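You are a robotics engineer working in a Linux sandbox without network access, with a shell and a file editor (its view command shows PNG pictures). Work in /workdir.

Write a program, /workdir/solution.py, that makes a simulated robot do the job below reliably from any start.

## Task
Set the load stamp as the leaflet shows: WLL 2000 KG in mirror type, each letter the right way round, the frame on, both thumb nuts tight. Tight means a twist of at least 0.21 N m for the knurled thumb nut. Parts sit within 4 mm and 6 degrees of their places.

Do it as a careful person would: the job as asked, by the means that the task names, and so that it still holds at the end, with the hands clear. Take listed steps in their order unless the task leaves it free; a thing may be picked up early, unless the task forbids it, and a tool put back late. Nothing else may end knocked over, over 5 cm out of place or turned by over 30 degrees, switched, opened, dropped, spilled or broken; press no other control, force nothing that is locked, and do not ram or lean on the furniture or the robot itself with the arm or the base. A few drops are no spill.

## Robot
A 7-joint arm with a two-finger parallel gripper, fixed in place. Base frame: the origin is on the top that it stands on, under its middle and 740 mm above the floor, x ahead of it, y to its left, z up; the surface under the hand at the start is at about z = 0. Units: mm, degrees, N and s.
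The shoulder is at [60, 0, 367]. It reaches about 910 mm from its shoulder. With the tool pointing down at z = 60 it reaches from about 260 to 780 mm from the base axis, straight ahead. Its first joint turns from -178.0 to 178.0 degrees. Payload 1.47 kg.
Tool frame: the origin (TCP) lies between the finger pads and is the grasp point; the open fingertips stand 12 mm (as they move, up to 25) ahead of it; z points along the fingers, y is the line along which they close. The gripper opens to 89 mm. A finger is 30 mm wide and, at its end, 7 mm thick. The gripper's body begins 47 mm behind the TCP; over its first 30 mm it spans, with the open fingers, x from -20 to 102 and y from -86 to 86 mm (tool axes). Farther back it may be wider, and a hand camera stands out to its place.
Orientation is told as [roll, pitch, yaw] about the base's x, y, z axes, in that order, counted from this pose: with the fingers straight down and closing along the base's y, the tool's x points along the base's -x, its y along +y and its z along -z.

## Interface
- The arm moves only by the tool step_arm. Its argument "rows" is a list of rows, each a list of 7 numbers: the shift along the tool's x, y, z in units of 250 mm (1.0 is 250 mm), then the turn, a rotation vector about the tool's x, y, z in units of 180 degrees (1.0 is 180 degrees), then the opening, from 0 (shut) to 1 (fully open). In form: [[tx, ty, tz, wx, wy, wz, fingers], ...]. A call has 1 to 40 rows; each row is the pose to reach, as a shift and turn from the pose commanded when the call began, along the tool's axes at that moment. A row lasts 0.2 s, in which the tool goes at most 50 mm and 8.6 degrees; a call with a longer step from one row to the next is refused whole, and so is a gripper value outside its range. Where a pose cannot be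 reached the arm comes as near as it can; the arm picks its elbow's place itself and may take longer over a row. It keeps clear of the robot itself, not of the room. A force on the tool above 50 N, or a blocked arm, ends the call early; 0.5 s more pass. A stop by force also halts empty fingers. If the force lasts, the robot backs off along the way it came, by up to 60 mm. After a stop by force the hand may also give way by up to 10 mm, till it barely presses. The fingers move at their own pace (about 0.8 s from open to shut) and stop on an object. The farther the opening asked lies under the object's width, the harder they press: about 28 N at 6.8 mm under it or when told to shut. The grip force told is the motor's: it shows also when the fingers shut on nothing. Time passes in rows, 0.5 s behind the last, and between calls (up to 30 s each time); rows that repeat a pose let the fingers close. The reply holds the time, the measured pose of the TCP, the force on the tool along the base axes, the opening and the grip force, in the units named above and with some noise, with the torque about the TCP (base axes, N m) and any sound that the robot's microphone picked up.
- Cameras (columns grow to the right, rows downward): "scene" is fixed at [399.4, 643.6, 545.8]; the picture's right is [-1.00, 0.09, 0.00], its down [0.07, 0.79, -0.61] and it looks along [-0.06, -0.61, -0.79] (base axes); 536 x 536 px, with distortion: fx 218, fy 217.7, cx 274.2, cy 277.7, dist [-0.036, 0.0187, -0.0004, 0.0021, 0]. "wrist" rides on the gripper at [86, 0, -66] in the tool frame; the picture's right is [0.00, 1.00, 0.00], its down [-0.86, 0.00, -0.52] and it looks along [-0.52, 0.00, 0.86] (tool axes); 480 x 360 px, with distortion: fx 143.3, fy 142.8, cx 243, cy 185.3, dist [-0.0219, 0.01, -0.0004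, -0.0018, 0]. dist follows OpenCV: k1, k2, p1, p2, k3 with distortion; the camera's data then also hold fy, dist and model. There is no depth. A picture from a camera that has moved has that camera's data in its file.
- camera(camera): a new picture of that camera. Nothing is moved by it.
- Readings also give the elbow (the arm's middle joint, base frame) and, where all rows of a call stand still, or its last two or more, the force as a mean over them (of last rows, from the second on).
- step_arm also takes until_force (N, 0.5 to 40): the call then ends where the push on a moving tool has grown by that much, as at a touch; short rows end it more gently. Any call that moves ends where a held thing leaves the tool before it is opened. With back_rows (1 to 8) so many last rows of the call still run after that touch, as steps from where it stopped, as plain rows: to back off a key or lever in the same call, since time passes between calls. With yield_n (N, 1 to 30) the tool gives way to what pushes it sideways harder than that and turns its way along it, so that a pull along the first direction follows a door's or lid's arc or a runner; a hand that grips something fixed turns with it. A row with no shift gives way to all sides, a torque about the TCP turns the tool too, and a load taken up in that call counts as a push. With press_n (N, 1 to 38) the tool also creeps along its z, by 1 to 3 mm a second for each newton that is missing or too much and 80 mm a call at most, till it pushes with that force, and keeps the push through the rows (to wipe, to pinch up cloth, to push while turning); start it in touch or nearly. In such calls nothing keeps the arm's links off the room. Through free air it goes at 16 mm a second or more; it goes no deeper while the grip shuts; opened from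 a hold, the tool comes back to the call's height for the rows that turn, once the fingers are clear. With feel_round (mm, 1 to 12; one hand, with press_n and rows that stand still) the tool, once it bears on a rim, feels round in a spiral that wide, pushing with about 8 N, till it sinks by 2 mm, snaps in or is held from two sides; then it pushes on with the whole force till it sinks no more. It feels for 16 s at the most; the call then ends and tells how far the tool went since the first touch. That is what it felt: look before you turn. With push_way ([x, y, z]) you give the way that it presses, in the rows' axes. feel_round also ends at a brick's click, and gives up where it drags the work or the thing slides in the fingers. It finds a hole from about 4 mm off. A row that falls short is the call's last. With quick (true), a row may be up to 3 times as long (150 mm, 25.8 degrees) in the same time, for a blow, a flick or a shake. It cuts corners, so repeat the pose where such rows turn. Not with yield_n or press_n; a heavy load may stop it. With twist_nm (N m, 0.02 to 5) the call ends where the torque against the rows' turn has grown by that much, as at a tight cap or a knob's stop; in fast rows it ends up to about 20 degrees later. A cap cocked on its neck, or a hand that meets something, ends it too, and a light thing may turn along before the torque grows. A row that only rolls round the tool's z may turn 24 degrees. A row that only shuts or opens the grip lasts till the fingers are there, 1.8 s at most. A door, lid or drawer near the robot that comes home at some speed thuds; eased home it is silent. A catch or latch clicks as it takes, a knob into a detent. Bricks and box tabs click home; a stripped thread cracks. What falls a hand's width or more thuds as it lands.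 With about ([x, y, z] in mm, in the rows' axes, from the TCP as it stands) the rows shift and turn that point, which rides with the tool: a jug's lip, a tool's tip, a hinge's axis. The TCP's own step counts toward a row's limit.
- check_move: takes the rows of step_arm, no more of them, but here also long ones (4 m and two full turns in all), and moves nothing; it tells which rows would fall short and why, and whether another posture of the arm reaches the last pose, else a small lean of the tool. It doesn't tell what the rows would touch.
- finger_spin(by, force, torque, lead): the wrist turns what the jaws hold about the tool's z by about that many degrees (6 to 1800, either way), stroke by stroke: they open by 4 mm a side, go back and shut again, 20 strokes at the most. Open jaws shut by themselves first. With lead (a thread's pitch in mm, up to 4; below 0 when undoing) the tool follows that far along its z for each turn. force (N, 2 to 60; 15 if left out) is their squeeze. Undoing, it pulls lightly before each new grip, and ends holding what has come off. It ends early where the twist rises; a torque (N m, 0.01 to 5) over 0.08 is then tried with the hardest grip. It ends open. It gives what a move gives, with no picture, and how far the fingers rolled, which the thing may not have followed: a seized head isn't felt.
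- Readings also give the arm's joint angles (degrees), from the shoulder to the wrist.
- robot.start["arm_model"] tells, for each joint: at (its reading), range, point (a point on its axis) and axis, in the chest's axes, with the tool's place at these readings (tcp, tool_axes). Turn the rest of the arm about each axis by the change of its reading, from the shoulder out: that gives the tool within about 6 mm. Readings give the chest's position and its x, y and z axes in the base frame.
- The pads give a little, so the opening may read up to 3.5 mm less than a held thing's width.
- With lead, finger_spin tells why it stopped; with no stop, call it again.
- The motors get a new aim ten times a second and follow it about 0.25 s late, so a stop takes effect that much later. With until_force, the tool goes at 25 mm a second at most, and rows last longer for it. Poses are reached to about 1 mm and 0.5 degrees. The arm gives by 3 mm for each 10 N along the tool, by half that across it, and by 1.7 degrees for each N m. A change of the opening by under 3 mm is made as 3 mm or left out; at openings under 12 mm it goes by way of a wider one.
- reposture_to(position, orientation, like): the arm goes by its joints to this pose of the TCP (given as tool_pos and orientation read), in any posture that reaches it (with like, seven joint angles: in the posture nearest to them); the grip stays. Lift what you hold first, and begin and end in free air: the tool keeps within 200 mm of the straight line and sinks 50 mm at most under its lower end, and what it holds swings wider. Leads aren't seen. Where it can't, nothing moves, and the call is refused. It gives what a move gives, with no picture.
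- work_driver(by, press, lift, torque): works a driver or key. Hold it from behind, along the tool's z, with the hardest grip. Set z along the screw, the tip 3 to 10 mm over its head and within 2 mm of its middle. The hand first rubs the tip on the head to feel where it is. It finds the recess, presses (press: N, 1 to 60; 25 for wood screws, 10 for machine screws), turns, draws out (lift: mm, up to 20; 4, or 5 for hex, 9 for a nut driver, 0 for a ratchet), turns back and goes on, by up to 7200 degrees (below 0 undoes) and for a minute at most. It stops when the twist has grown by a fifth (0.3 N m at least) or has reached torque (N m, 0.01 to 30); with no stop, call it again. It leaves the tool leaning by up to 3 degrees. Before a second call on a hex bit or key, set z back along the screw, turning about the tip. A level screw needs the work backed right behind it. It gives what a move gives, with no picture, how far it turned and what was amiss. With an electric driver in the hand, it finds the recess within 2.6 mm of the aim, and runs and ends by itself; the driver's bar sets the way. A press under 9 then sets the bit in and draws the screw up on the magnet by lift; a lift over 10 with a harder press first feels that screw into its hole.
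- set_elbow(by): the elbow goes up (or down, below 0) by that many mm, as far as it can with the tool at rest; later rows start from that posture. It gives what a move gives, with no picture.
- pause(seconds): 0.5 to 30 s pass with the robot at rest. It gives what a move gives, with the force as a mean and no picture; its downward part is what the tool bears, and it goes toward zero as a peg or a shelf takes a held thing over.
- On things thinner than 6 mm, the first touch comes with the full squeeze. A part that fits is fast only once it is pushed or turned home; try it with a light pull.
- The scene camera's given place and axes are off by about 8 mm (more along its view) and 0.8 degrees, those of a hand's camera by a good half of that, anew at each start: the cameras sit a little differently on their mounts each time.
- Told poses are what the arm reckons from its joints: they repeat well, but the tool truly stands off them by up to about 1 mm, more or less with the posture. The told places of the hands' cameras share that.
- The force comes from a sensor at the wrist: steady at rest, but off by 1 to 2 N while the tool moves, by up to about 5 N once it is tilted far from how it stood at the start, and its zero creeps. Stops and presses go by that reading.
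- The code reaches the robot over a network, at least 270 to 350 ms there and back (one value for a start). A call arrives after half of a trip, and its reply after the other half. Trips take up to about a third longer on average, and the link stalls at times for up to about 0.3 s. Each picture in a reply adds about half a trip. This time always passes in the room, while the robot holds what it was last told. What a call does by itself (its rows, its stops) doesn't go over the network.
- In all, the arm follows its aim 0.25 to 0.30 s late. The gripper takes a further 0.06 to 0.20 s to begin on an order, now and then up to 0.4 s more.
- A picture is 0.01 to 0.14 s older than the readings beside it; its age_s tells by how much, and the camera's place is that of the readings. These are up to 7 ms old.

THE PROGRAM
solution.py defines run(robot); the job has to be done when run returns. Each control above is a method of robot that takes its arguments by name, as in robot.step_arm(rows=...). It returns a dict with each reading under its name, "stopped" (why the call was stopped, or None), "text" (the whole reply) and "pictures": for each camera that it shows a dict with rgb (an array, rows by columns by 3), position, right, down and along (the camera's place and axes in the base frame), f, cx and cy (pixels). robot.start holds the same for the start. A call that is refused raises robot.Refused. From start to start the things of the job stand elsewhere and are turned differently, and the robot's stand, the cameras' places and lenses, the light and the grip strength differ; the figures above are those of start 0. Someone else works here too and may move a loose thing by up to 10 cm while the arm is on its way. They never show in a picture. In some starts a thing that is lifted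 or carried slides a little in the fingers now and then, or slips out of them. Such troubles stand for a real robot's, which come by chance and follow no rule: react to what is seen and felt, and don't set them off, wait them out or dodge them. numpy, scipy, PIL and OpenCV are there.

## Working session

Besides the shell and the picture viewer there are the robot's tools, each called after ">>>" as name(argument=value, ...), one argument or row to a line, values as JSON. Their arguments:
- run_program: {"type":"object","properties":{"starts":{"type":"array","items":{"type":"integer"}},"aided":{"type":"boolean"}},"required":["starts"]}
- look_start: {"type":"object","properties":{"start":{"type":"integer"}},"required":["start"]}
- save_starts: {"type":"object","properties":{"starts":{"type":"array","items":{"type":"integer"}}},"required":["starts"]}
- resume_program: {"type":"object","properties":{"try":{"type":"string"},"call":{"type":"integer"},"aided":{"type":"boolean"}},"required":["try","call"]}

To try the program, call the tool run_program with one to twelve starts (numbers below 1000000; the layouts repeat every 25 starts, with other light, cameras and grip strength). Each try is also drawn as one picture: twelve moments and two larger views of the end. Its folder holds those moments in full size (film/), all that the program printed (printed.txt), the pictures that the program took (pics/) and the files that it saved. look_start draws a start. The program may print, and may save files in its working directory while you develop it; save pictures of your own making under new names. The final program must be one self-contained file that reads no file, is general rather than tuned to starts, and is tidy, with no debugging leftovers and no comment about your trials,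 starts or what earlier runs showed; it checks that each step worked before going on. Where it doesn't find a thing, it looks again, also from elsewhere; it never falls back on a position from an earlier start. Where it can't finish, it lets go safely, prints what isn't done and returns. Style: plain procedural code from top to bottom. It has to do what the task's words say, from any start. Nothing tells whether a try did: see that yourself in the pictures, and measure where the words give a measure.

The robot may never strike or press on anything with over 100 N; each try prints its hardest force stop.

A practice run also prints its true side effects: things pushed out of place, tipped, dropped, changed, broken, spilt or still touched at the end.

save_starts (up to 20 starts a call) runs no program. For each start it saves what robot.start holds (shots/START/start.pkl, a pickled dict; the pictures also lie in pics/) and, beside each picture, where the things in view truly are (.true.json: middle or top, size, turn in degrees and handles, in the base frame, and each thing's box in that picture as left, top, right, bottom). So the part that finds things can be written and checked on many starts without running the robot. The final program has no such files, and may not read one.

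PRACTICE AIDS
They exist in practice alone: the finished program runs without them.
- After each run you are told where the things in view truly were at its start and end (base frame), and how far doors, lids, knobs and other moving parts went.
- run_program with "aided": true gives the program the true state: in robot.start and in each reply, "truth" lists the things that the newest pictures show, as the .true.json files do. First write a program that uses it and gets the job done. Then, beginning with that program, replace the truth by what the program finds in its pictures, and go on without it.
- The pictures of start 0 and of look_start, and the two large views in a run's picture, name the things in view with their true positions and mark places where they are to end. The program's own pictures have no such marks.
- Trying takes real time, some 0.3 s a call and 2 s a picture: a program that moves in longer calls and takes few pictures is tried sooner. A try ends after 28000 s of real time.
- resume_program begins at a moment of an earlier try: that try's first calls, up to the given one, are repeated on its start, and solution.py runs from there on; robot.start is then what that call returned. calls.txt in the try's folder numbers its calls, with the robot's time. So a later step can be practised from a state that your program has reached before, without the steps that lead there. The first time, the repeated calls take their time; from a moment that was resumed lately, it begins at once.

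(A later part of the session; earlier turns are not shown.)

>>> run_program(
  starts=[0,3,8,12],
  aided=true,
)

```text
start 0: the program ran to its end; ended at 591 s after 290 calls; force stops 0; side effects: none; picture: runs/016_start0/film.png
truly, at the start (base frame, mm): letter w block middle [308.0, -47.0, 24.0], turned -43.0 degrees; letter l block middle [246.0, 255.0, 15.0], turned 84.0 degrees; letter l block middle [491.0, 278.0, 15.0], turned 84.0 degrees; blank block middle [237.0, 501.0, 20.0], turned -133.0 degrees; figure two block middle [53.0, 245.0, 15.0], turned 55.0 degrees; zero block middle [451.0, -19.0, 15.0], turned -161.0 degrees; zero block middle [259.0, 337.0, 15.0], turned 101.0 degrees; zero block middle [285.0, -102.0, 24.0], turned -51.0 degrees; kilogram block middle [259.0, 45.0, 24.0], turned 95.0 degrees; clamp frame middle [175.0, 276.0, 24.0], turned -88.0 degrees; knurled thumb nut middle [432.0, 393.0, 7.0], turned -65.0 degrees; knurled thumb nut middle [492.0, 180.0, 7.0], turned 51.0 degrees; figure four block middle [349.0, 502.0, 24.0], turned -78.0 degrees; type holder middle [373.0, 269.0, 22.0], turned -90.0 degrees; frame rest middle [175.0, 276.0, 11.0], turned -88.0 degrees; type board middle [290.0, 537.0, 11.0], turned -84.0 degrees
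truly, at the end (base frame, mm): letter w block middle [323.0, 193.0, 30.0], turned -90.0 degrees; letter l block middle [246.0, 255.0, 15.0], turned 84.0 degrees; letter l block middle [491.0, 278.0, 15.0], turned 84.0 degrees; blank block middle [237.0, 501.0, 20.0], turned -133.0 degrees; figure two block middle [53.0, 245.0, 15.0], turned 55.0 degrees; zero block middle [451.0, -19.0, 15.0], turned -161.0 degrees; zero block middle [259.0, 337.0, 15.0], turned 101.0 degrees; zero block middle [285.0, -102.0, 24.0], turned -51.0 degrees; kilogram block middle [259.0, 45.0, 24.0], turned 95.0 degrees; clamp frame middle [175.0, 276.0, 24.0], turned -88.0 degrees; knurled thumb nut middle [432.0, 393.0, 7.0], turned -65.0 degrees; knurled thumb nut middle [492.0, 180.0, 7.0], turned 51.0 degrees; letter t block middle [365.0, -67.0, 24.0], turned -99.0 degrees; type board middle [312.0, -24.0, 11.0], turned -93.0 degrees; type holder middle [373.0, 269.0, 22.0], turned -90.0 degrees
Trying again: the W does not close up to the line.
Trying again: the arm refuses a posture (it found no way there; nothing moved).
Trying again: the fingers cannot get at the W.
Trying again: the fingers cannot get at the W.
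Trying again: the fingers cannot get at the W.
Trying again: the fingers cannot get at the W.
Trying again: the fingers cannot get at the W.
Trying again: the fingers cannot get at the W.
Traceback (most recent call last):
  File "solution.py", line 1604, in run
    checkpoint(k); log('STEP',name); insist(*step)
                                     ~~~~~~^^^^^^^
  File "solution.py", line 1510, in insist
    raise reason
  File "solution.py", line 1505, in insist
    return step(*arguments)
  File "solution.py", line 1334, in set_block
    block, grasp = block_at_hand(LINE[n], on_holder(*landing))
                   ~~~~~~~~~~~~~^^^^^^^^^^^^^^^^^^^^^^^^^^^^^^
  File "solution.py", line 1287, in block_at_hand
    raise Trouble(f"the fingers cannot get at the {kind}")
<run_path>.Trouble: the fingers cannot get at the W

start 3: the program ran to its end; ended at 691 s after 366 calls; force stops 0; side effects: none; picture: runs/016_start3/film.png
truly, at the start (base frame, mm): letter w block middle [362.0, 276.0, 15.0], turned -77.0 degrees; letter l block middle [425.0, 715.0, 15.0], turned 37.0 degrees; letter l block middle [363.0, 349.0, 15.0], turned 104.0 degrees; blank block middle [73.0, 665.0, 11.0], turned -64.0 degrees; figure two block middle [35.0, 623.0, 15.0], turned -62.0 degrees; zero block middle [219.0, -70.0, 15.0], turned 107.0 degrees; zero block middle [172.0, 751.0, 15.0], turned 100.0 degrees; zero block middle [352.0, 177.0, 24.0], turned -73.0 degrees; kilogram block middle [128.0, 437.0, 15.0], turned -172.0 degrees; clamp frame middle [-6.0, 401.0, 24.0], turned -72.0 degrees; knurled thumb nut middle [297.0, 416.0, 7.0], turned -67.0 degrees; knurled thumb nut middle [273.0, 304.0, 7.0], turned -90.0 degrees; type holder middle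 [248.0, 353.0, 22.0], turned -92.0 degrees; leaflet middle [503.0, 344.0, 133.0], turned -92.0 degrees; figure four block middle [313.0, 581.0, 24.0], turned -85.0 degrees; type board middle [258.0, 95.0, 11.0], turned -91.0 degrees
truly, at the end (base frame, mm): letter w block middle [197.0, 279.0, 30.0], turned -92.0 degrees; letter l block middle [198.0, 316.0, 30.0], turned -92.0 degrees; letter l block middle [197.0, 300.0, 30.0], turned -92.0 degrees; blank block middle [73.0, 665.0, 11.0], turned -64.0 degrees; figure two block middle [35.0, 623.0, 15.0], turned -62.0 degrees; zero block middle [219.0, -70.0, 15.0], turned 107.0 degrees; zero block middle [172.0, 751.0, 15.0], turned 100.0 degrees; zero block middle [352.0, 177.0, 24.0], turned -73.0 degrees; kilogram block middle [128.0, 437.0, 15.0], turned -172.0 degrees; clamp frame middle [-6.0, 401.0, 24.0], turned -72.0 degrees; knurled thumb nut middle [297.0, 416.0, 7.0], turned -67.0 degrees; knurled thumb nut middle [273.0, 304.0, 7.0], turned -90.0 degrees; type holder middle [248.0, 353.0, 22.0], turned -92.0 degrees; frame rest middle [-6.0, 401.0, 11.0], turned -72.0 degrees; figure four block middle [313.0, 581.0, 24.0], turned -85.0 degrees; type board middle [258.0, 95.0, 11.0], turned -91.0 degrees
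Trying again: no clear way leads to a pose.
Trying again: no clear way leads to a pose.
Trying again: no clear way leads to a pose.
Trying again: no clear way leads to a pose.
Trying again: no clear way leads to a pose.
Trying again: no clear way leads to a pose.
Trying again: no clear way leads to a pose.
Trying again: no clear way leads to a pose.
Traceback (most recent call last):
  File "solution.py", line 1604, in run
    checkpoint(k); log('STEP',name); insist(*step)
                                     ~~~~~~^^^^^^^
  File "solution.py", line 1510, in insist
    raise reason
  File "solution.py", line 1505, in insist
    return step(*arguments)
  File "solution.py", line 1335, in set_block
    pick_up(block, grasp)
    ~~~~~~~^^^^^^^^^^^^^^
  File "solution.py", line 1167, in pick_up
    travel(above, grasp["joints"])
    ~~~~~~^^^^^^^^^^^^^^^^^^^^^^^^
  File "solution.py", line 407, in travel
    raise Trouble("no clear way leads to a pose")
<run_path>.Trouble: no clear way leads to a pose

start 8: the program ran to its end; ended at 1023 s after 543 calls; force stops 0; side effects: none; picture: runs/016_start8/film.png
truly, at the start (base frame, mm): letter w block middle [174.0, -364.0, 15.0], turned -142.0 degrees; letter l block middle [558.0, 126.0, 24.0], turned 81.0 degrees; letter l block middle [347.0, -314.0, 24.0], turned 119.0 degrees; blank block middle [811.0, 173.0, 11.0], turned 86.0 degrees; figure two block middle [668.0, 338.0, 15.0], turned -74.0 degrees; zero block middle [74.0, -259.0, 15.0], turned 6.0 degrees; zero block middle [711.0, 83.0, 24.0], turned 14.0 degrees; zero block middle [468.0, -228.0, 15.0], turned 166.0 degrees; kilogram block middle [332.0, -196.0, 24.0], turned -22.0 degrees; clamp frame middle [264.0, 43.0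, 24.0], turned -148.0 degrees; knurled thumb nut middle [571.0, -130.0, 7.0], turned 97.0 degrees; knurled thumb nut middle [504.0, -140.0, 7.0], turned -152.0 degrees; leaflet middle [597.0, -302.0, 133.0], turned -137.0 degrees; type holder middle [471.0, -66.0, 22.0], turned -136.0 degrees; letter t block middle [285.0, -315.0, 24.0], turned -144.0 degrees; type board middle [278.0, -247.0, 11.0], turned -138.0 degrees
truly, at the end (base frame, mm): letter w block middle [383.0, -84.0, 30.0], turned -136.0 degrees; letter l block middle [398.0, -69.0, 30.0], turned -136.0 degrees; letter l block middle [409.0, -58.0, 30.0], turned -136.0 degrees; blank block middle [419.0, -48.0, 26.0], turned 44.0 degrees; figure two block middle [430.0, -38.0, 30.0], turned -136.0 degrees; zero block middle [471.0, 1.0, 30.0], turned 44.0 degrees; zero block middle [443.0, -26.0, 30.0], turned 44.0 degrees; zero block middle [457.0, -12.0, 30.0], turned 44.0 degrees; kilogram block middle [489.0, 19.0, 30.0], turned -136.0 degrees; clamp frame middle [264.0, 43.0, 24.0], turned -148.0 degrees; knurled thumb nut middle [571.0, -130.0, 7.0], turned 97.0 degrees; knurled thumb nut middle [504.0, -140.0, 7.0], turned -152.0 degrees; type board middle [278.0, -247.0, 11.0], turned -138.0 degrees; type holder middle [471.0, -66.0, 22.0], turned -136.0 degrees; letter t block middle [285.0, -315.0, 24.0], turned -144.0 degrees; frame rest middle [264.0, 43.0, 11.0], turned -148.0 degrees
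Trying again: the KG does not go into the pocket.
Trying again: the fingers cannot get at the frame.
Trying again: the fingers cannot get at the frame.
Trying again: the fingers cannot get at the frame.
Trying again: the fingers cannot get at the frame.
Trying again: the fingers cannot get at the frame.
Trying again: the fingers cannot get at the frame.
Trying again: the fingers cannot get at the frame.
Trying again: the fingers cannot get at the frame.
Traceback (most recent call last):
  File "solution.py", line 1604, in run
    checkpoint(k); log('STEP',name); insist(*step)
                                     ~~~~~~^^^^^^^
  File "solution.py", line 1510, in insist
    raise reason
  File "solution.py", line 1505, in insist
    return step(*arguments)
  File "solution.py", line 1405, in put_frame_on
    raise Trouble("the fingers cannot get at the frame")
<run_path>.Trouble: the fingers cannot get at the frame

start 12: the program ran to its end; ended at 647 s after 331 calls; force stops 0; side effects: none; picture: runs/016_start12/film.png
truly, at the start (base frame, mm): letter w block middle [340.0, -7.0, 24.0], turned 53.0 degrees; letter l block middle [316.0, 651.0, 24.0], turned 69.0 degrees; letter l block middle [208.0, -99.0, 15.0], turned 85.0 degrees; blank block middle [322.0, 606.0, 20.0], turned 166.0 degrees; figure two block middle [241.0, 572.0, 15.0], turned -124.0 degrees; zero block middle [334.0, -101.0, 15.0], turned 50.0 degrees; zero block middle [420.0, 550.0, 24.0], turned 7.0 degrees; zero block middle [489.0, 217.0, 15.0], turned -104.0 degrees; kilogram block middle [554.0, 3.0, 15.0], turned -113.0 degrees; clamp frame middle [145.0, 359.0, 24.0], turned -106.0 degrees; knurled thumb nut middle [510.0, 389.0, 7.0], turned -12.0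 degrees; knurled thumb nut middle [481.0, 139.0, 7.0], turned -107.0 degrees; leaflet middle [639.0, 267.0, 133.0], turned -96.0 degrees; type holder middle [386.0, 295.0, 22.0], turned -96.0 degrees; figure four block middle [484.0, 549.0, 24.0], turned -81.0 degrees; type board middle [358.0, 27.0, 11.0], turned -96.0 degrees
truly, at the end (base frame, mm): letter w block middle [329.0, 225.0, 30.0], turned -96.0 degrees; letter l block middle [332.0, 246.0, 30.0], turned -96.0 degrees; letter l block middle [334.0, 261.0, 30.0], turned -96.0 degrees; blank block middle [333.0, 289.0, 25.0], turned -171.0 degrees; figure two block middle [241.0, 572.0, 15.0], turned -124.0 degrees; zero block middle [286.0, -186.0, 15.0], turned 56.0 degrees; zero block middle [420.0, 550.0, 24.0], turned 7.0 degrees; zero block middle [489.0, 217.0, 15.0], turned -104.0 degrees; kilogram block middle [554.0, 3.0, 15.0], turned -113.0 degrees; clamp frame middle [145.0, 359.0, 24.0], turned -106.0 degrees; knurled thumb nut middle [510.0, 389.0, 7.0], turned -12.0 degrees; knurled thumb nut middle [481.0, 139.0, 7.0], turned -107.0 degrees; type holder middle [386.0, 295.0, 22.0], turned -96.0 degrees; type board middle [358.0, 27.0, 11.0], turned -96.0 degrees; letter t block middle [408.0, -19.0, 24.0], turned -102.0 degrees; leaflet middle [639.0, 267.0, 133.0], turned -96.0 degrees
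Trying again: the blank does not close up to the line.
Trying again: the fingers cannot get at the blank.
Trying again: the fingers cannot get at the blank.
Trying again: the fingers cannot get at the blank.
Trying again: the fingers cannot get at the blank.
Trying again: the fingers cannot get at the blank.
Trying again: the fingers cannot get at the blank.
Trying again: the fingers cannot get at the blank.
Traceback (most recent call last):
  File "solution.py", line 1604, in run
    checkpoint(k); log('STEP',name); insist(*step)
                                     ~~~~~~^^^^^^^
  File "solution.py", line 1510, in insist
    raise reason
  File "solution.py", line 1505, in insist
    return step(*arguments)
  File "solution.py", line 1334, in set_block
    block, grasp = block_at_hand(LINE[n], on_holder(*landing))
                   ~~~~~~~~~~~~~^^^^^^^^^^^^^^^^^^^^^^^^^^^^^^
  File "solution.py", line 1287, in block_at_hand
    raise Trouble(f"the fingers cannot get at the {kind}")
<run_path>.Trouble: the fingers cannot get at the blank
```

```bash
cd /workdir; wc -l src/*.py dev/*.py
```

```text
   206 src/10_head.py
   213 src/20_arm.py
    80 src/30_look.py
    60 src/40_large.py
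   132 src/45_edges.py
   158 src/50_small.py
   149 src/60_plan.py
   137 src/70_survey.py
   103 src/75_hands.py
   285 src/80_job.py
    23 dev/aid.py
    61 dev/base.py
    19 dev/cam.py
    49 dev/collect.py
    65 dev/dims1.py
    37 dev/e1.py
    72 dev/e2.py
    39 dev/log.py
    46 dev/main.py
    48 dev/off.py
     6 dev/truth.py
  1988 total
```

```bash
cd /workdir; cat src/10_head.py src/20_arm.py
```

```text
"""Sets the load stamp: WLL 2000 KG in mirror type, the frame on, both thumb nuts tight.

Units are mm, degrees and N. A pose is a 4 x 4 matrix in the base frame. A thing is a dict with its
kind and its pose. The holder's x runs along its pocket towards the W and its y along its handle.
A block's x runs along the line, its y towards the letter's head and its z from foot to face.
"""
import functools
import itertools
from types import SimpleNamespace

import cv2
import numpy as np
from scipy.ndimage import gaussian_filter1d
from scipy.optimize import least_squares
from scipy.spatial.transform import Rotation

X, Y, Z = np.eye(3)

# The line, in the order in which the leaflet sets it, and the sizes of the parts.
LINE = ["W", "L", "L", "blank", "2", "0", "0", "0", "KG"]
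WIDTH = {"W": 26, "L": 16, "blank": 12, "2": 18, "0": 19, "KG": 32, "4": 20, "T": 22}
FLANGE, FLANGE_TOP, BODY, BODY_TOP, FACE, BLANK_TOP = 30, 7, 22, 28.5, 30.5, 22
HOLDER_TOP, POCKET_FLOOR, POCKET_END, STUD_AT, STUD_TOP = 22.3, 15, 89, 129, 44
FRAME_WIDTH, FRAME_THICK, REST_TOP = 46, 5, 21
NUT_WIDTH, NUT_HEIGHT, NUT_PITCH, THREAD_TOP, NUT_SEAT = 28, 13, 1.25, 35.3, 27.5
TIGHT, TIGHTEN_TO = 0.21, 0.35
BOARD_TOP = 9
GAP = 16  # how far short of its place a block is let into the pocket
LARGE = ("board", "holder", "rest", "frame")

# The hand: its opening, and how far the fingertips stand ahead of the TCP at each opening.
WIDE, FINGER_WIDTH = 88.8, 30
TIP_AHEAD = ([0, 12, 22, 30, 46, 55, 70, WIDE], [25.0, 25.4, 25.2, 25.0, 23.6, 22.1, 18.5, 12.5])
DOWN = np.diag([-1.0, 1.0, -1.0, 1.0])

arm = SimpleNamespace()
world = SimpleNamespace()


class Trouble(Exception):
    """A step did not work out."""


# ---------------------------------------------------------------- geometry

def shift(*v):
    pose = np.eye(4)
    pose[:3, 3] = np.hstack(v)
    return pose


def turn(axis, degrees):
    pose = np.eye(4)
    pose[:3, :3] = Rotation.from_rotvec(np.asarray(axis, float) * degrees, degrees=True).as_matrix()
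    return pose


def flat(x, y, yaw, z=0.0):
    return shift(x, y, z) @ turn(Z, yaw)


def inv(pose):
    return np.linalg.inv(pose)


def at(pose):
    return pose[..., :3, 3]


def apply(pose, points):
    return np.asarray(points, float) @ np.swapaxes(pose[..., :3, :3], -1, -2) + pose[..., None, :3, 3]


def rotvec(pose):
    return Rotation.from_matrix(pose[..., :3, :3]).as_rotvec(degrees=True)


def yaw_of(pose):
    return np.degrees(np.arctan2(pose[1, 0], pose[0, 0]))


def lean_of(pose, up=Z):
    """Angle between the pose's z and the given direction."""
    return np.degrees(np.arccos(np.clip(pose[..., :3, 2] @ up, -1, 1)))


def length(v):
    return np.linalg.norm(v, axis=-1)


def unit(v):
    return v / np.maximum(length(v)[..., None], 1e-9)


def tip(opening):
    return np.interp(opening, *TIP_AHEAD)


# ---------------------------------------------------------------- what takes up room

def spans(*limits):
    """Boxes from rows of (x0, x1, y0, y1, z0, z1): their poses and half sizes."""
    limits = np.array(limits, float).reshape(-1, 3, 2)
    return np.array([shift(middle) for middle in limits.mean(2)]), np.ptp(limits, axis=2) / 2


def joined(*sets):
    return np.concatenate([s[0] for s in sets], -3), np.concatenate([s[1] for s in sets])


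def moved(pose, boxes):
    return pose[..., None, :, :] @ boxes[0], boxes[1]


def top_of(kind):
    return {"blank": BLANK_TOP, "nut": NUT_HEIGHT}.get(kind, FACE)


@functools.lru_cache(None)
def shape(kind):
    """The boxes that a thing fills, in its own frame."""
    if kind in WIDTH:
        w = WIDTH[kind] / 2
        return spans((-w, w, -BODY / 2, BODY / 2, FLANGE_TOP, top_of(kind)),
                     (-w, w, -FLANGE / 2, FLANGE / 2, 0, FLANGE_TOP))
    if kind == "nut":
        core = spans((-13, 13, -13, 13, 0, NUT_HEIGHT))
        return joined(*[moved(turn(Z, a), (core[0], core[1] * [1.06, 0.45, 1])) for a in (0, 45, 90, 135)])
    if kind == "leaflet":
        sheet = moved(shift(0, -96, 0) @ turn(X, -25), spans((-212, 212, -3, 3, 0, 297)))
        return joined(sheet, spans((-212, 212, -30, 98, 0, 130), (-212, 212, 0, 70, 130, 210)))
    return spans(*{
        "holder": [(-150, 150, -28, 28, 0, HOLDER_TOP), (-5, 5, 28, 56, 5, 16), (-11, 11, 54, 126, 0, 22),
                   (-133, -125, -4, 4, 0, STUD_TOP), (125, 133, -4, 4, 0, STUD_TOP)],
        "frame": [(-146, 146, -FRAME_WIDTH / 2, FRAME_WIDTH / 2, 0, FRAME_THICK)],
        "rest": [(-135, 135, -30, 30, 0, 7), (-116, -100, -30, 30, 0, REST_TOP), (100, 116, -30, 30, 0, REST_TOP)],
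        "board": [(-85, 85, -120, 120, 0, BOARD_TOP), (-85, 85, 111, 120, 0, 21)],
        "table": [(-2000, 2000, -2000, 2000, -500, 0)],
        "stand": [(-139, 139, -122, 222, 70, 101), (-112, 112, -46, 46, 0, 70), (-46, 46, -112, 112, 0, 70),
                  (-92, 92, -92, 92, 0, 70), (-160, -60, 115, 215, 100, 1200), (-5, 125, -65, 65, 100, 420)],
    }[kind])


def fingers(opening):
    y, z = opening / 2, tip(opening)
    return spans((-15.5, 15.5, y, y + 8, z - 6, z), (-15.5, 15.5, -y - 8, -y, z - 6, z),
                 (-16, 16, y, y + 13, z - 40, z - 6), (-16, 16, -y - 13, -y, z - 40, z - 6))


def palm(opening):
    """The hand behind the fingers: links, body, camera, bracket and wrist."""
    y, z = opening / 2, tip(opening)
    return spans((-18, 18, -y - 22, y + 22, -60, z - 38), (-18, 18, -50 - 0.82 * y, 50 + 0.82 * y, -100, -47),
                 (-30, 30, -52, 52, -140, -47), (66, 108, -18, 18, -92, -52), (30, 80, -8, 8, -125, -70),
                 (-42, 42, -52, 52, -290, -140))


def known(*kinds):
    return [thing for thing in world.things if thing["kind"] in kinds]


def forget(thing):
    world.things = [other for other in world.things if other is not thing]
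    world.last_seen = at(thing["pose"])


def tall_boxes():
    return joined(shape("stand"), *[moved(leaflet["pose"], shape("leaflet")) for leaflet in known("leaflet")])


def obstacles(without=(), floor=None):
    """The boxes of everything known. The table counts as high as anything on it that may be unseen."""
    things = [t for t in world.things if not any(t is other for other in without)]
    table = moved(shift(0, 0, world.unseen if floor is None else floor), shape("table"))
    return joined(table, shape("stand"), *[moved(t["pose"], shape(t["kind"])) for t in things])


def clearance(boxes, others, enough=30.0):
    """For each set of boxes, its least gap to the other boxes, by separating axes."""
    poses, halves = boxes[0].reshape(-1, len(boxes[1]), 4, 4), boxes[1]
    middles = np.einsum("bji,nabj->nabi", others[0][:, :3, :3], at(poses)[:, :, None] - at(others[0]))
    rough = length(np.maximum(abs(middles) - others[1], 0)) - length(halves)[:, None]
    n, a, b = np.nonzero(rough < enough)
    if not len(n):
        return np.full(len(poses), enough)
    own = np.swapaxes(others[0][b, :3, :3], 1, 2) @ poses[n, a, :3, :3]
    edges = np.swapaxes(own, 1, 2)
    crossed = np.cross(np.eye(3)[None, :, None], edges[:, None]).reshape(-1, 9, 3)
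    axes = np.concatenate([np.broadcast_to(np.eye(3), edges.shape), edges, unit(crossed)], 1)
    gaps = (abs(axes @ middles[n, a, b, :, None]) - abs(axes) @ others[1][b, :, None]
            - abs(axes @ own) @ halves[a, :, None])[..., 0]
    gaps[:, 6:][length(crossed) < 1e-4] = -np.inf
    least = np.full(len(poses), enough)
    np.minimum.at(least, n, gaps.max(1))
    return least


def hidden(points, eyes, boxes):
    """Whether the boxes stand between each point and the eye that looks at it."""
    back, half = inv(boxes[0]), boxes[1][:, None] - 0.1
    starts = apply(back, np.reshape(points, (-1, 3)))
    ways = apply(back, np.broadcast_to(eyes, np.shape(points)).reshape(-1, 3)) - starts + 1e-9
    one, other = (-half - starts) / ways, (half - starts) / ways
    enter, leave = np.minimum(one, other).max(2), np.maximum(one, other).min(2)
    return (np.maximum(enter, 0) < np.minimum(leave, 1)).any(0).reshape(np.shape(points)[:-1])

# ---------------------------------------------------------------- the arm's joints

def learn_arm(robot):
    start, model = robot.start, robot.start["arm_model"]
    chest = shift(start["chest position"])
    chest[:3, :3] = np.transpose(start["chest axes"])
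    arm.robot, arm.held, arm.opening = robot, None, WIDE
    arm.zero, arm.limits = np.array(model["at"]), np.array(model["range"])
    arm.axes = unit(np.array(model["axis"]) @ chest[:3, :3].T)
    arm.points = apply(chest, model["point"])
    arm.tool = chest @ shift(model["tcp"])
    arm.tool[:3, :3] = Rotation.from_matrix(chest[:3, :3] @ np.transpose(model["tool_axes"])).as_matrix()
    note(start, True)


def forward(joints):
    """For rows of joint angles: the tool's poses, the joints' axes and points on them."""
    angles = np.radians(joints - arm.zero)[..., None, None]
    rot, pos = np.tile(np.eye(3), (len(joints), 1, 1)), np.zeros((len(joints), 3))
    axes, points = [], []
    for j in range(7):
        cross = np.cross(np.eye(3), arm.axes[j])
        axes.append(rot @ arm.axes[j])
        points.append(rot @ arm.points[j] + pos)
        rot = rot @ (np.eye(3) + np.sin(angles[:, j]) * cross + (1 - np.cos(angles[:, j])) * (cross @ cross))
        pos = points[-1] - rot @ arm.points[j]
    poses = np.tile(np.eye(4), (len(joints), 1, 1))
    poses[:, :3, :3], poses[:, :3, 3] = rot, pos
    return poses @ arm.tool, np.stack(axes, 1), np.stack(points, 1)


def solve_joints(goals, joints, rounds=30, settle=0.0):
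    """Works rows of joint angles towards the goals; also tells which rows got there."""
    low, high = arm.limits[:, 0] + 7, arm.limits[:, 1] - 7
    low[3] = 36
    joints = np.clip(joints, low, high)
    for k in range(rounds + 1):
        poses, axes, points = forward(joints)
        miss = np.hstack([(at(goals) - at(poses)) / 300, np.radians(rotvec(goals @ inv(poses)))])
        if k == rounds:
            return joints, length(miss) < 0.002
        jac = np.concatenate([np.cross(axes, at(poses)[:, None] - points) / 300, axes], 2)
        wish = -np.radians(joints) * [0, 0, 1, 0, 0.1, 0, 0.1] * (settle if k < rounds - 8 else 0)
        miss = miss * np.minimum(1, 0.5 / (length(miss)[:, None] + 1e-9)) - np.einsum("nj,njk->nk", wish, jac)
        jac = jac * np.where((joints <= low) | (joints >= high), 0.2, 1)[..., None]
        step = np.linalg.solve(np.swapaxes(jac, 1, 2) @ jac + 2e-4 * np.eye(6), miss[..., None])
        step = (jac @ step)[..., 0] + wish
        joints = np.clip(joints + np.degrees(np.clip(step, -0.5, 0.5)), low, high)


def limb(start, way, reach, radius):
    side = unit(np.cross(way, [0.02, 0.01, 1]))
    poses = np.tile(np.eye(4), (len(start), 1, 1, 1))
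    poses[:, 0, :3] = np.stack([side, np.cross(way, side), way, start + way * reach / 2], 2)
    return poses, np.array([[radius, radius, reach / 2]])


def arm_room(joints, others):
    """How far the wrist, forearm and elbow keep from the other boxes in each posture."""
    _, axes, points = forward(joints)
    forearm = limb(points[:, 4] + 42 * axes[:, 4], -axes[:, 4], 380, 50)
    elbow = limb(points[:, 3] - 90 * axes[:, 3], axes[:, 3], 180, 70)
    return clearance(joined(forearm, elbow), others)


def postures(goals, others):
    """The easiest clear posture for each tool pose, and its awkwardness (infinite if there is none)."""
    goals = np.array(goals).reshape(-1, 4, 4)
    if not len(goals):
        return np.zeros((0, 7)), np.zeros(0)
    wrists = at(goals) - 200 * goals[:, :3, 2] - arm.points[0]
    seeds = np.array([[0, 20, 0, 120, 0, 30, 0], [-40, 30, 50, 130, -60, 40, 0], [40, 30, -50, 130, 60, 40, 0],
                      [0, 20, 0, 140, 0, -40, 0], [0, 30, 0, 130, 100, 50, 0], [0, 30, 0, 130, -100, 50, 0]], float)
    joints = np.repeat(seeds[None], len(goals), 0)
    joints[..., 0] += np.degrees(np.arctan2(wrists[:, 1], wrists[:, 0]))[:, None]
    joints, goals = joints.reshape(-1, 7), np.repeat(goals, len(seeds), 0)
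    rest = inv(forward(joints)[0]) @ goals
    joints[:, 6] = np.degrees(np.arctan2(rest[:, 1, 0] - rest[:, 0, 1], rest[:, 0, 0] + rest[:, 1, 1]))
    joints, good = solve_joints(goals, joints, settle=0.2)
    cost = (joints / [1e3, 1e3, 50, 1e3, 90, 1e3, 250]) ** 2
    cost = cost.sum(1) + np.clip(2 - abs(joints[..., None] - arm.limits).min((1, 2)) / 10, 0, 2)
    cost += np.clip(3 - joints[:, 3] / 20, 0, 2)
    good[good] = arm_room(joints[good], others) > 8
    cost = np.where(good, cost, np.inf).reshape(-1, len(seeds))
    return joints.reshape(-1, len(seeds), 7)[np.arange(len(cost)), cost.argmin(1)], cost.min(1)


# ---------------------------------------------------------------- moving

def note(reply, anew=False):
    """Takes in the readings of a reply, and keeps the pose that is commanded in step with them."""
    arm.reply = reply
    arm.joints = np.array(reply["joint angles"], float)
    arm.pose = shift(reply["tool_pos"])
    arm.pose[:3, :3] = Rotation.from_euler("xyz", reply["orientation"], degrees=True).as_matrix()
    arm.pose = arm.pose @ DOWN
    arm.force = np.array(reply.get("mean force", reply["wrist_force"]), float)
    if anew:
        arm.aim = arm.pose.copy()
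    if arm.held:
        arm.held["pose"] = arm.pose @ inv(arm.hold)
    return reply


def check_hold():
    if arm.held and abs(arm.reply["opening"] - arm.width) > 4:
        raise Trouble(f"the {arm.held['kind']} has slipped in the fingers")


def rows_to(poses, pace, spin=8.0):
    """Rows that lead through the poses in steps of at most pace mm and spin degrees."""
    rows, last = [], arm.aim
    for pose in poses:
        way, swing = at(pose) - at(last), rotvec(pose @ inv(last))
        count = int(max(1, np.ceil(length(way) / pace), np.ceil(length(swing) / spin)))
        for part in np.arange(1, count + 1) / count:
            step = turn(swing, part) @ last
            step[:3, 3] = at(last) + part * way
            step = inv(arm.aim) @ step
            rows.append([*(at(step) / 250).tolist(), *(rotvec(step) / 180).tolist(), arm.opening / WIDE])
        last = pose
    return rows


def move(*poses, pace=30.0, spin=8.0, rest=0, **how):
    """Moves the tool in straight lines through the poses; tells whether a touch or twist, if asked for, ended it."""
    rows = rows_to(poses, pace, spin)
    if len(rows) + rest > 40:
        rows = rows_to(poses, pace * len(rows) / (39 - rest - len(poses)), 8.0)
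    reply = arm.robot.step_arm(rows=rows + rows[-1:] * rest, **how)
    arm.aim = poses[-1].copy()
    short = length(at(arm.aim) - reply["tool_pos"]) > 6
    note(reply, bool(reply["stopped"]) or "press_n" in how or short)
    check_hold()
    if (reply["stopped"] and not how) or (short and not reply["stopped"] and "press_n" not in how):
        raise Trouble(f"a move ended early ({reply['stopped']})")
    return bool(reply["stopped"])


def touch(goal, force, expected, pace=2.0):
    """Moves slowly towards a pose till something resists, and tries again if that is farther off than expected."""
    for _ in range(2):
        if not move(goal, pace=pace, until_force=force) or length(at(goal) - at(arm.pose)) < expected:
            break
    return length(at(goal) - at(arm.pose))


def grip(opening):
    arm.opening = float(np.clip(opening, 0, WIDE))
    move(arm.aim, rest=2)
    return arm.reply["opening"]


def load_boxes():
    """The hand and what it holds, in the tool's frame."""
    width = arm.reply["opening"]
    boxes = joined(fingers(width), palm(width))
    return joined(boxes, moved(inv(arm.hold), shape(arm.held["kind"]))) if arm.held else boxes


def way_is_clear(stations, others):
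    """Whether the joints can run straight through these postures with room to spare."""
    joints = np.vstack([np.linspace(a, b, int(abs(b - a).max() / 2.5) + 2) for a, b in zip(stations, stations[1:])])
    poses = forward(joints)[0]
    room = np.minimum(clearance(moved(poses, load_boxes()), others), arm_room(joints, others))
    from_ends = np.minimum(abs(joints - joints[0]).max(1) / 2 + room[0], abs(joints - joints[-1]).max(1) / 2 + room[-1])
    return bool(room[-1] > 0 and (room >= np.minimum(22, from_ends - 3)).all())


def hops(first, last):
    """Splits a run of the joints into pieces along which the tool keeps near a straight line."""
    path = at(forward(np.linspace(first, last, 9))[0])
    bulge = length(path - np.linspace(path[0], path[-1], 9)).max()
    if bulge < 130 and path[:, 2].min() > min(path[0, 2], path[-1, 2]) - 30 and abs(last - first).max() < 170:
        return [last]
    return hops(first, (first + last) / 2) + hops((first + last) / 2, last)


def way_to(joints):
    """The postures along the lowest clear way to the given one; None if there is no such way."""
    others = obstacles([arm.held])
    for tuck, rise in itertools.product((0, 0.35, 0.7, 1), (0, 40, 100, 180, 280)):
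        ends = np.array([arm.joints, joints])
        if rise:
            ends = solve_joints(shift(0, 0, rise) @ forward(ends)[0], ends, 12)[0]
        tucked = ends + tuck * ([0, -15, 0, 115, 0, 80, 0] - ends) * [0, 1, 1, 1, 1, 1, 0]
        stations = [arm.joints, ends[0], tucked[0], tucked[1], ends[1], joints]
        stations = [a for a, b in zip(stations, stations[1:]) if abs(a - b).max() > 0.01] + [joints]
        if len(stations) == 1 or way_is_clear(stations, others):
            return [stop for a, b in zip(stations, stations[1:]) for stop in hops(a, b)] or [joints]
    return None


def travel(goal, joints=None):
    """Takes the tool through free air to a pose, in a posture like the given one."""
    if joints is None:
        joints = postures(goal, obstacles([arm.held]))[0][0]
    (joints,), (reached,) = solve_joints(goal[None], joints[None], 15)
    stops = reached and way_to(joints)
    if not stops:
        raise Trouble("no clear way leads to a pose")
    for stop in stops:
        pose = goal if stop is stops[-1] else forward(stop[None])[0][0]
        angles = Rotation.from_matrix((pose @ DOWN)[:3, :3]).as_euler("xyz", degrees=True)
        try:
            reply = arm.robot.reposture_to(position=at(pose).tolist(), orientation=angles.tolist(), like=stop.tolist())
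        except arm.robot.Refused as refusal:
            raise Trouble(f"the arm refuses a posture ({refusal})")
        note(reply, True)
        check_hold()
        if reply["stopped"] or length(at(arm.pose) - at(pose)) > 8:
            raise Trouble(f"a move ended early ({reply['stopped']})")
```

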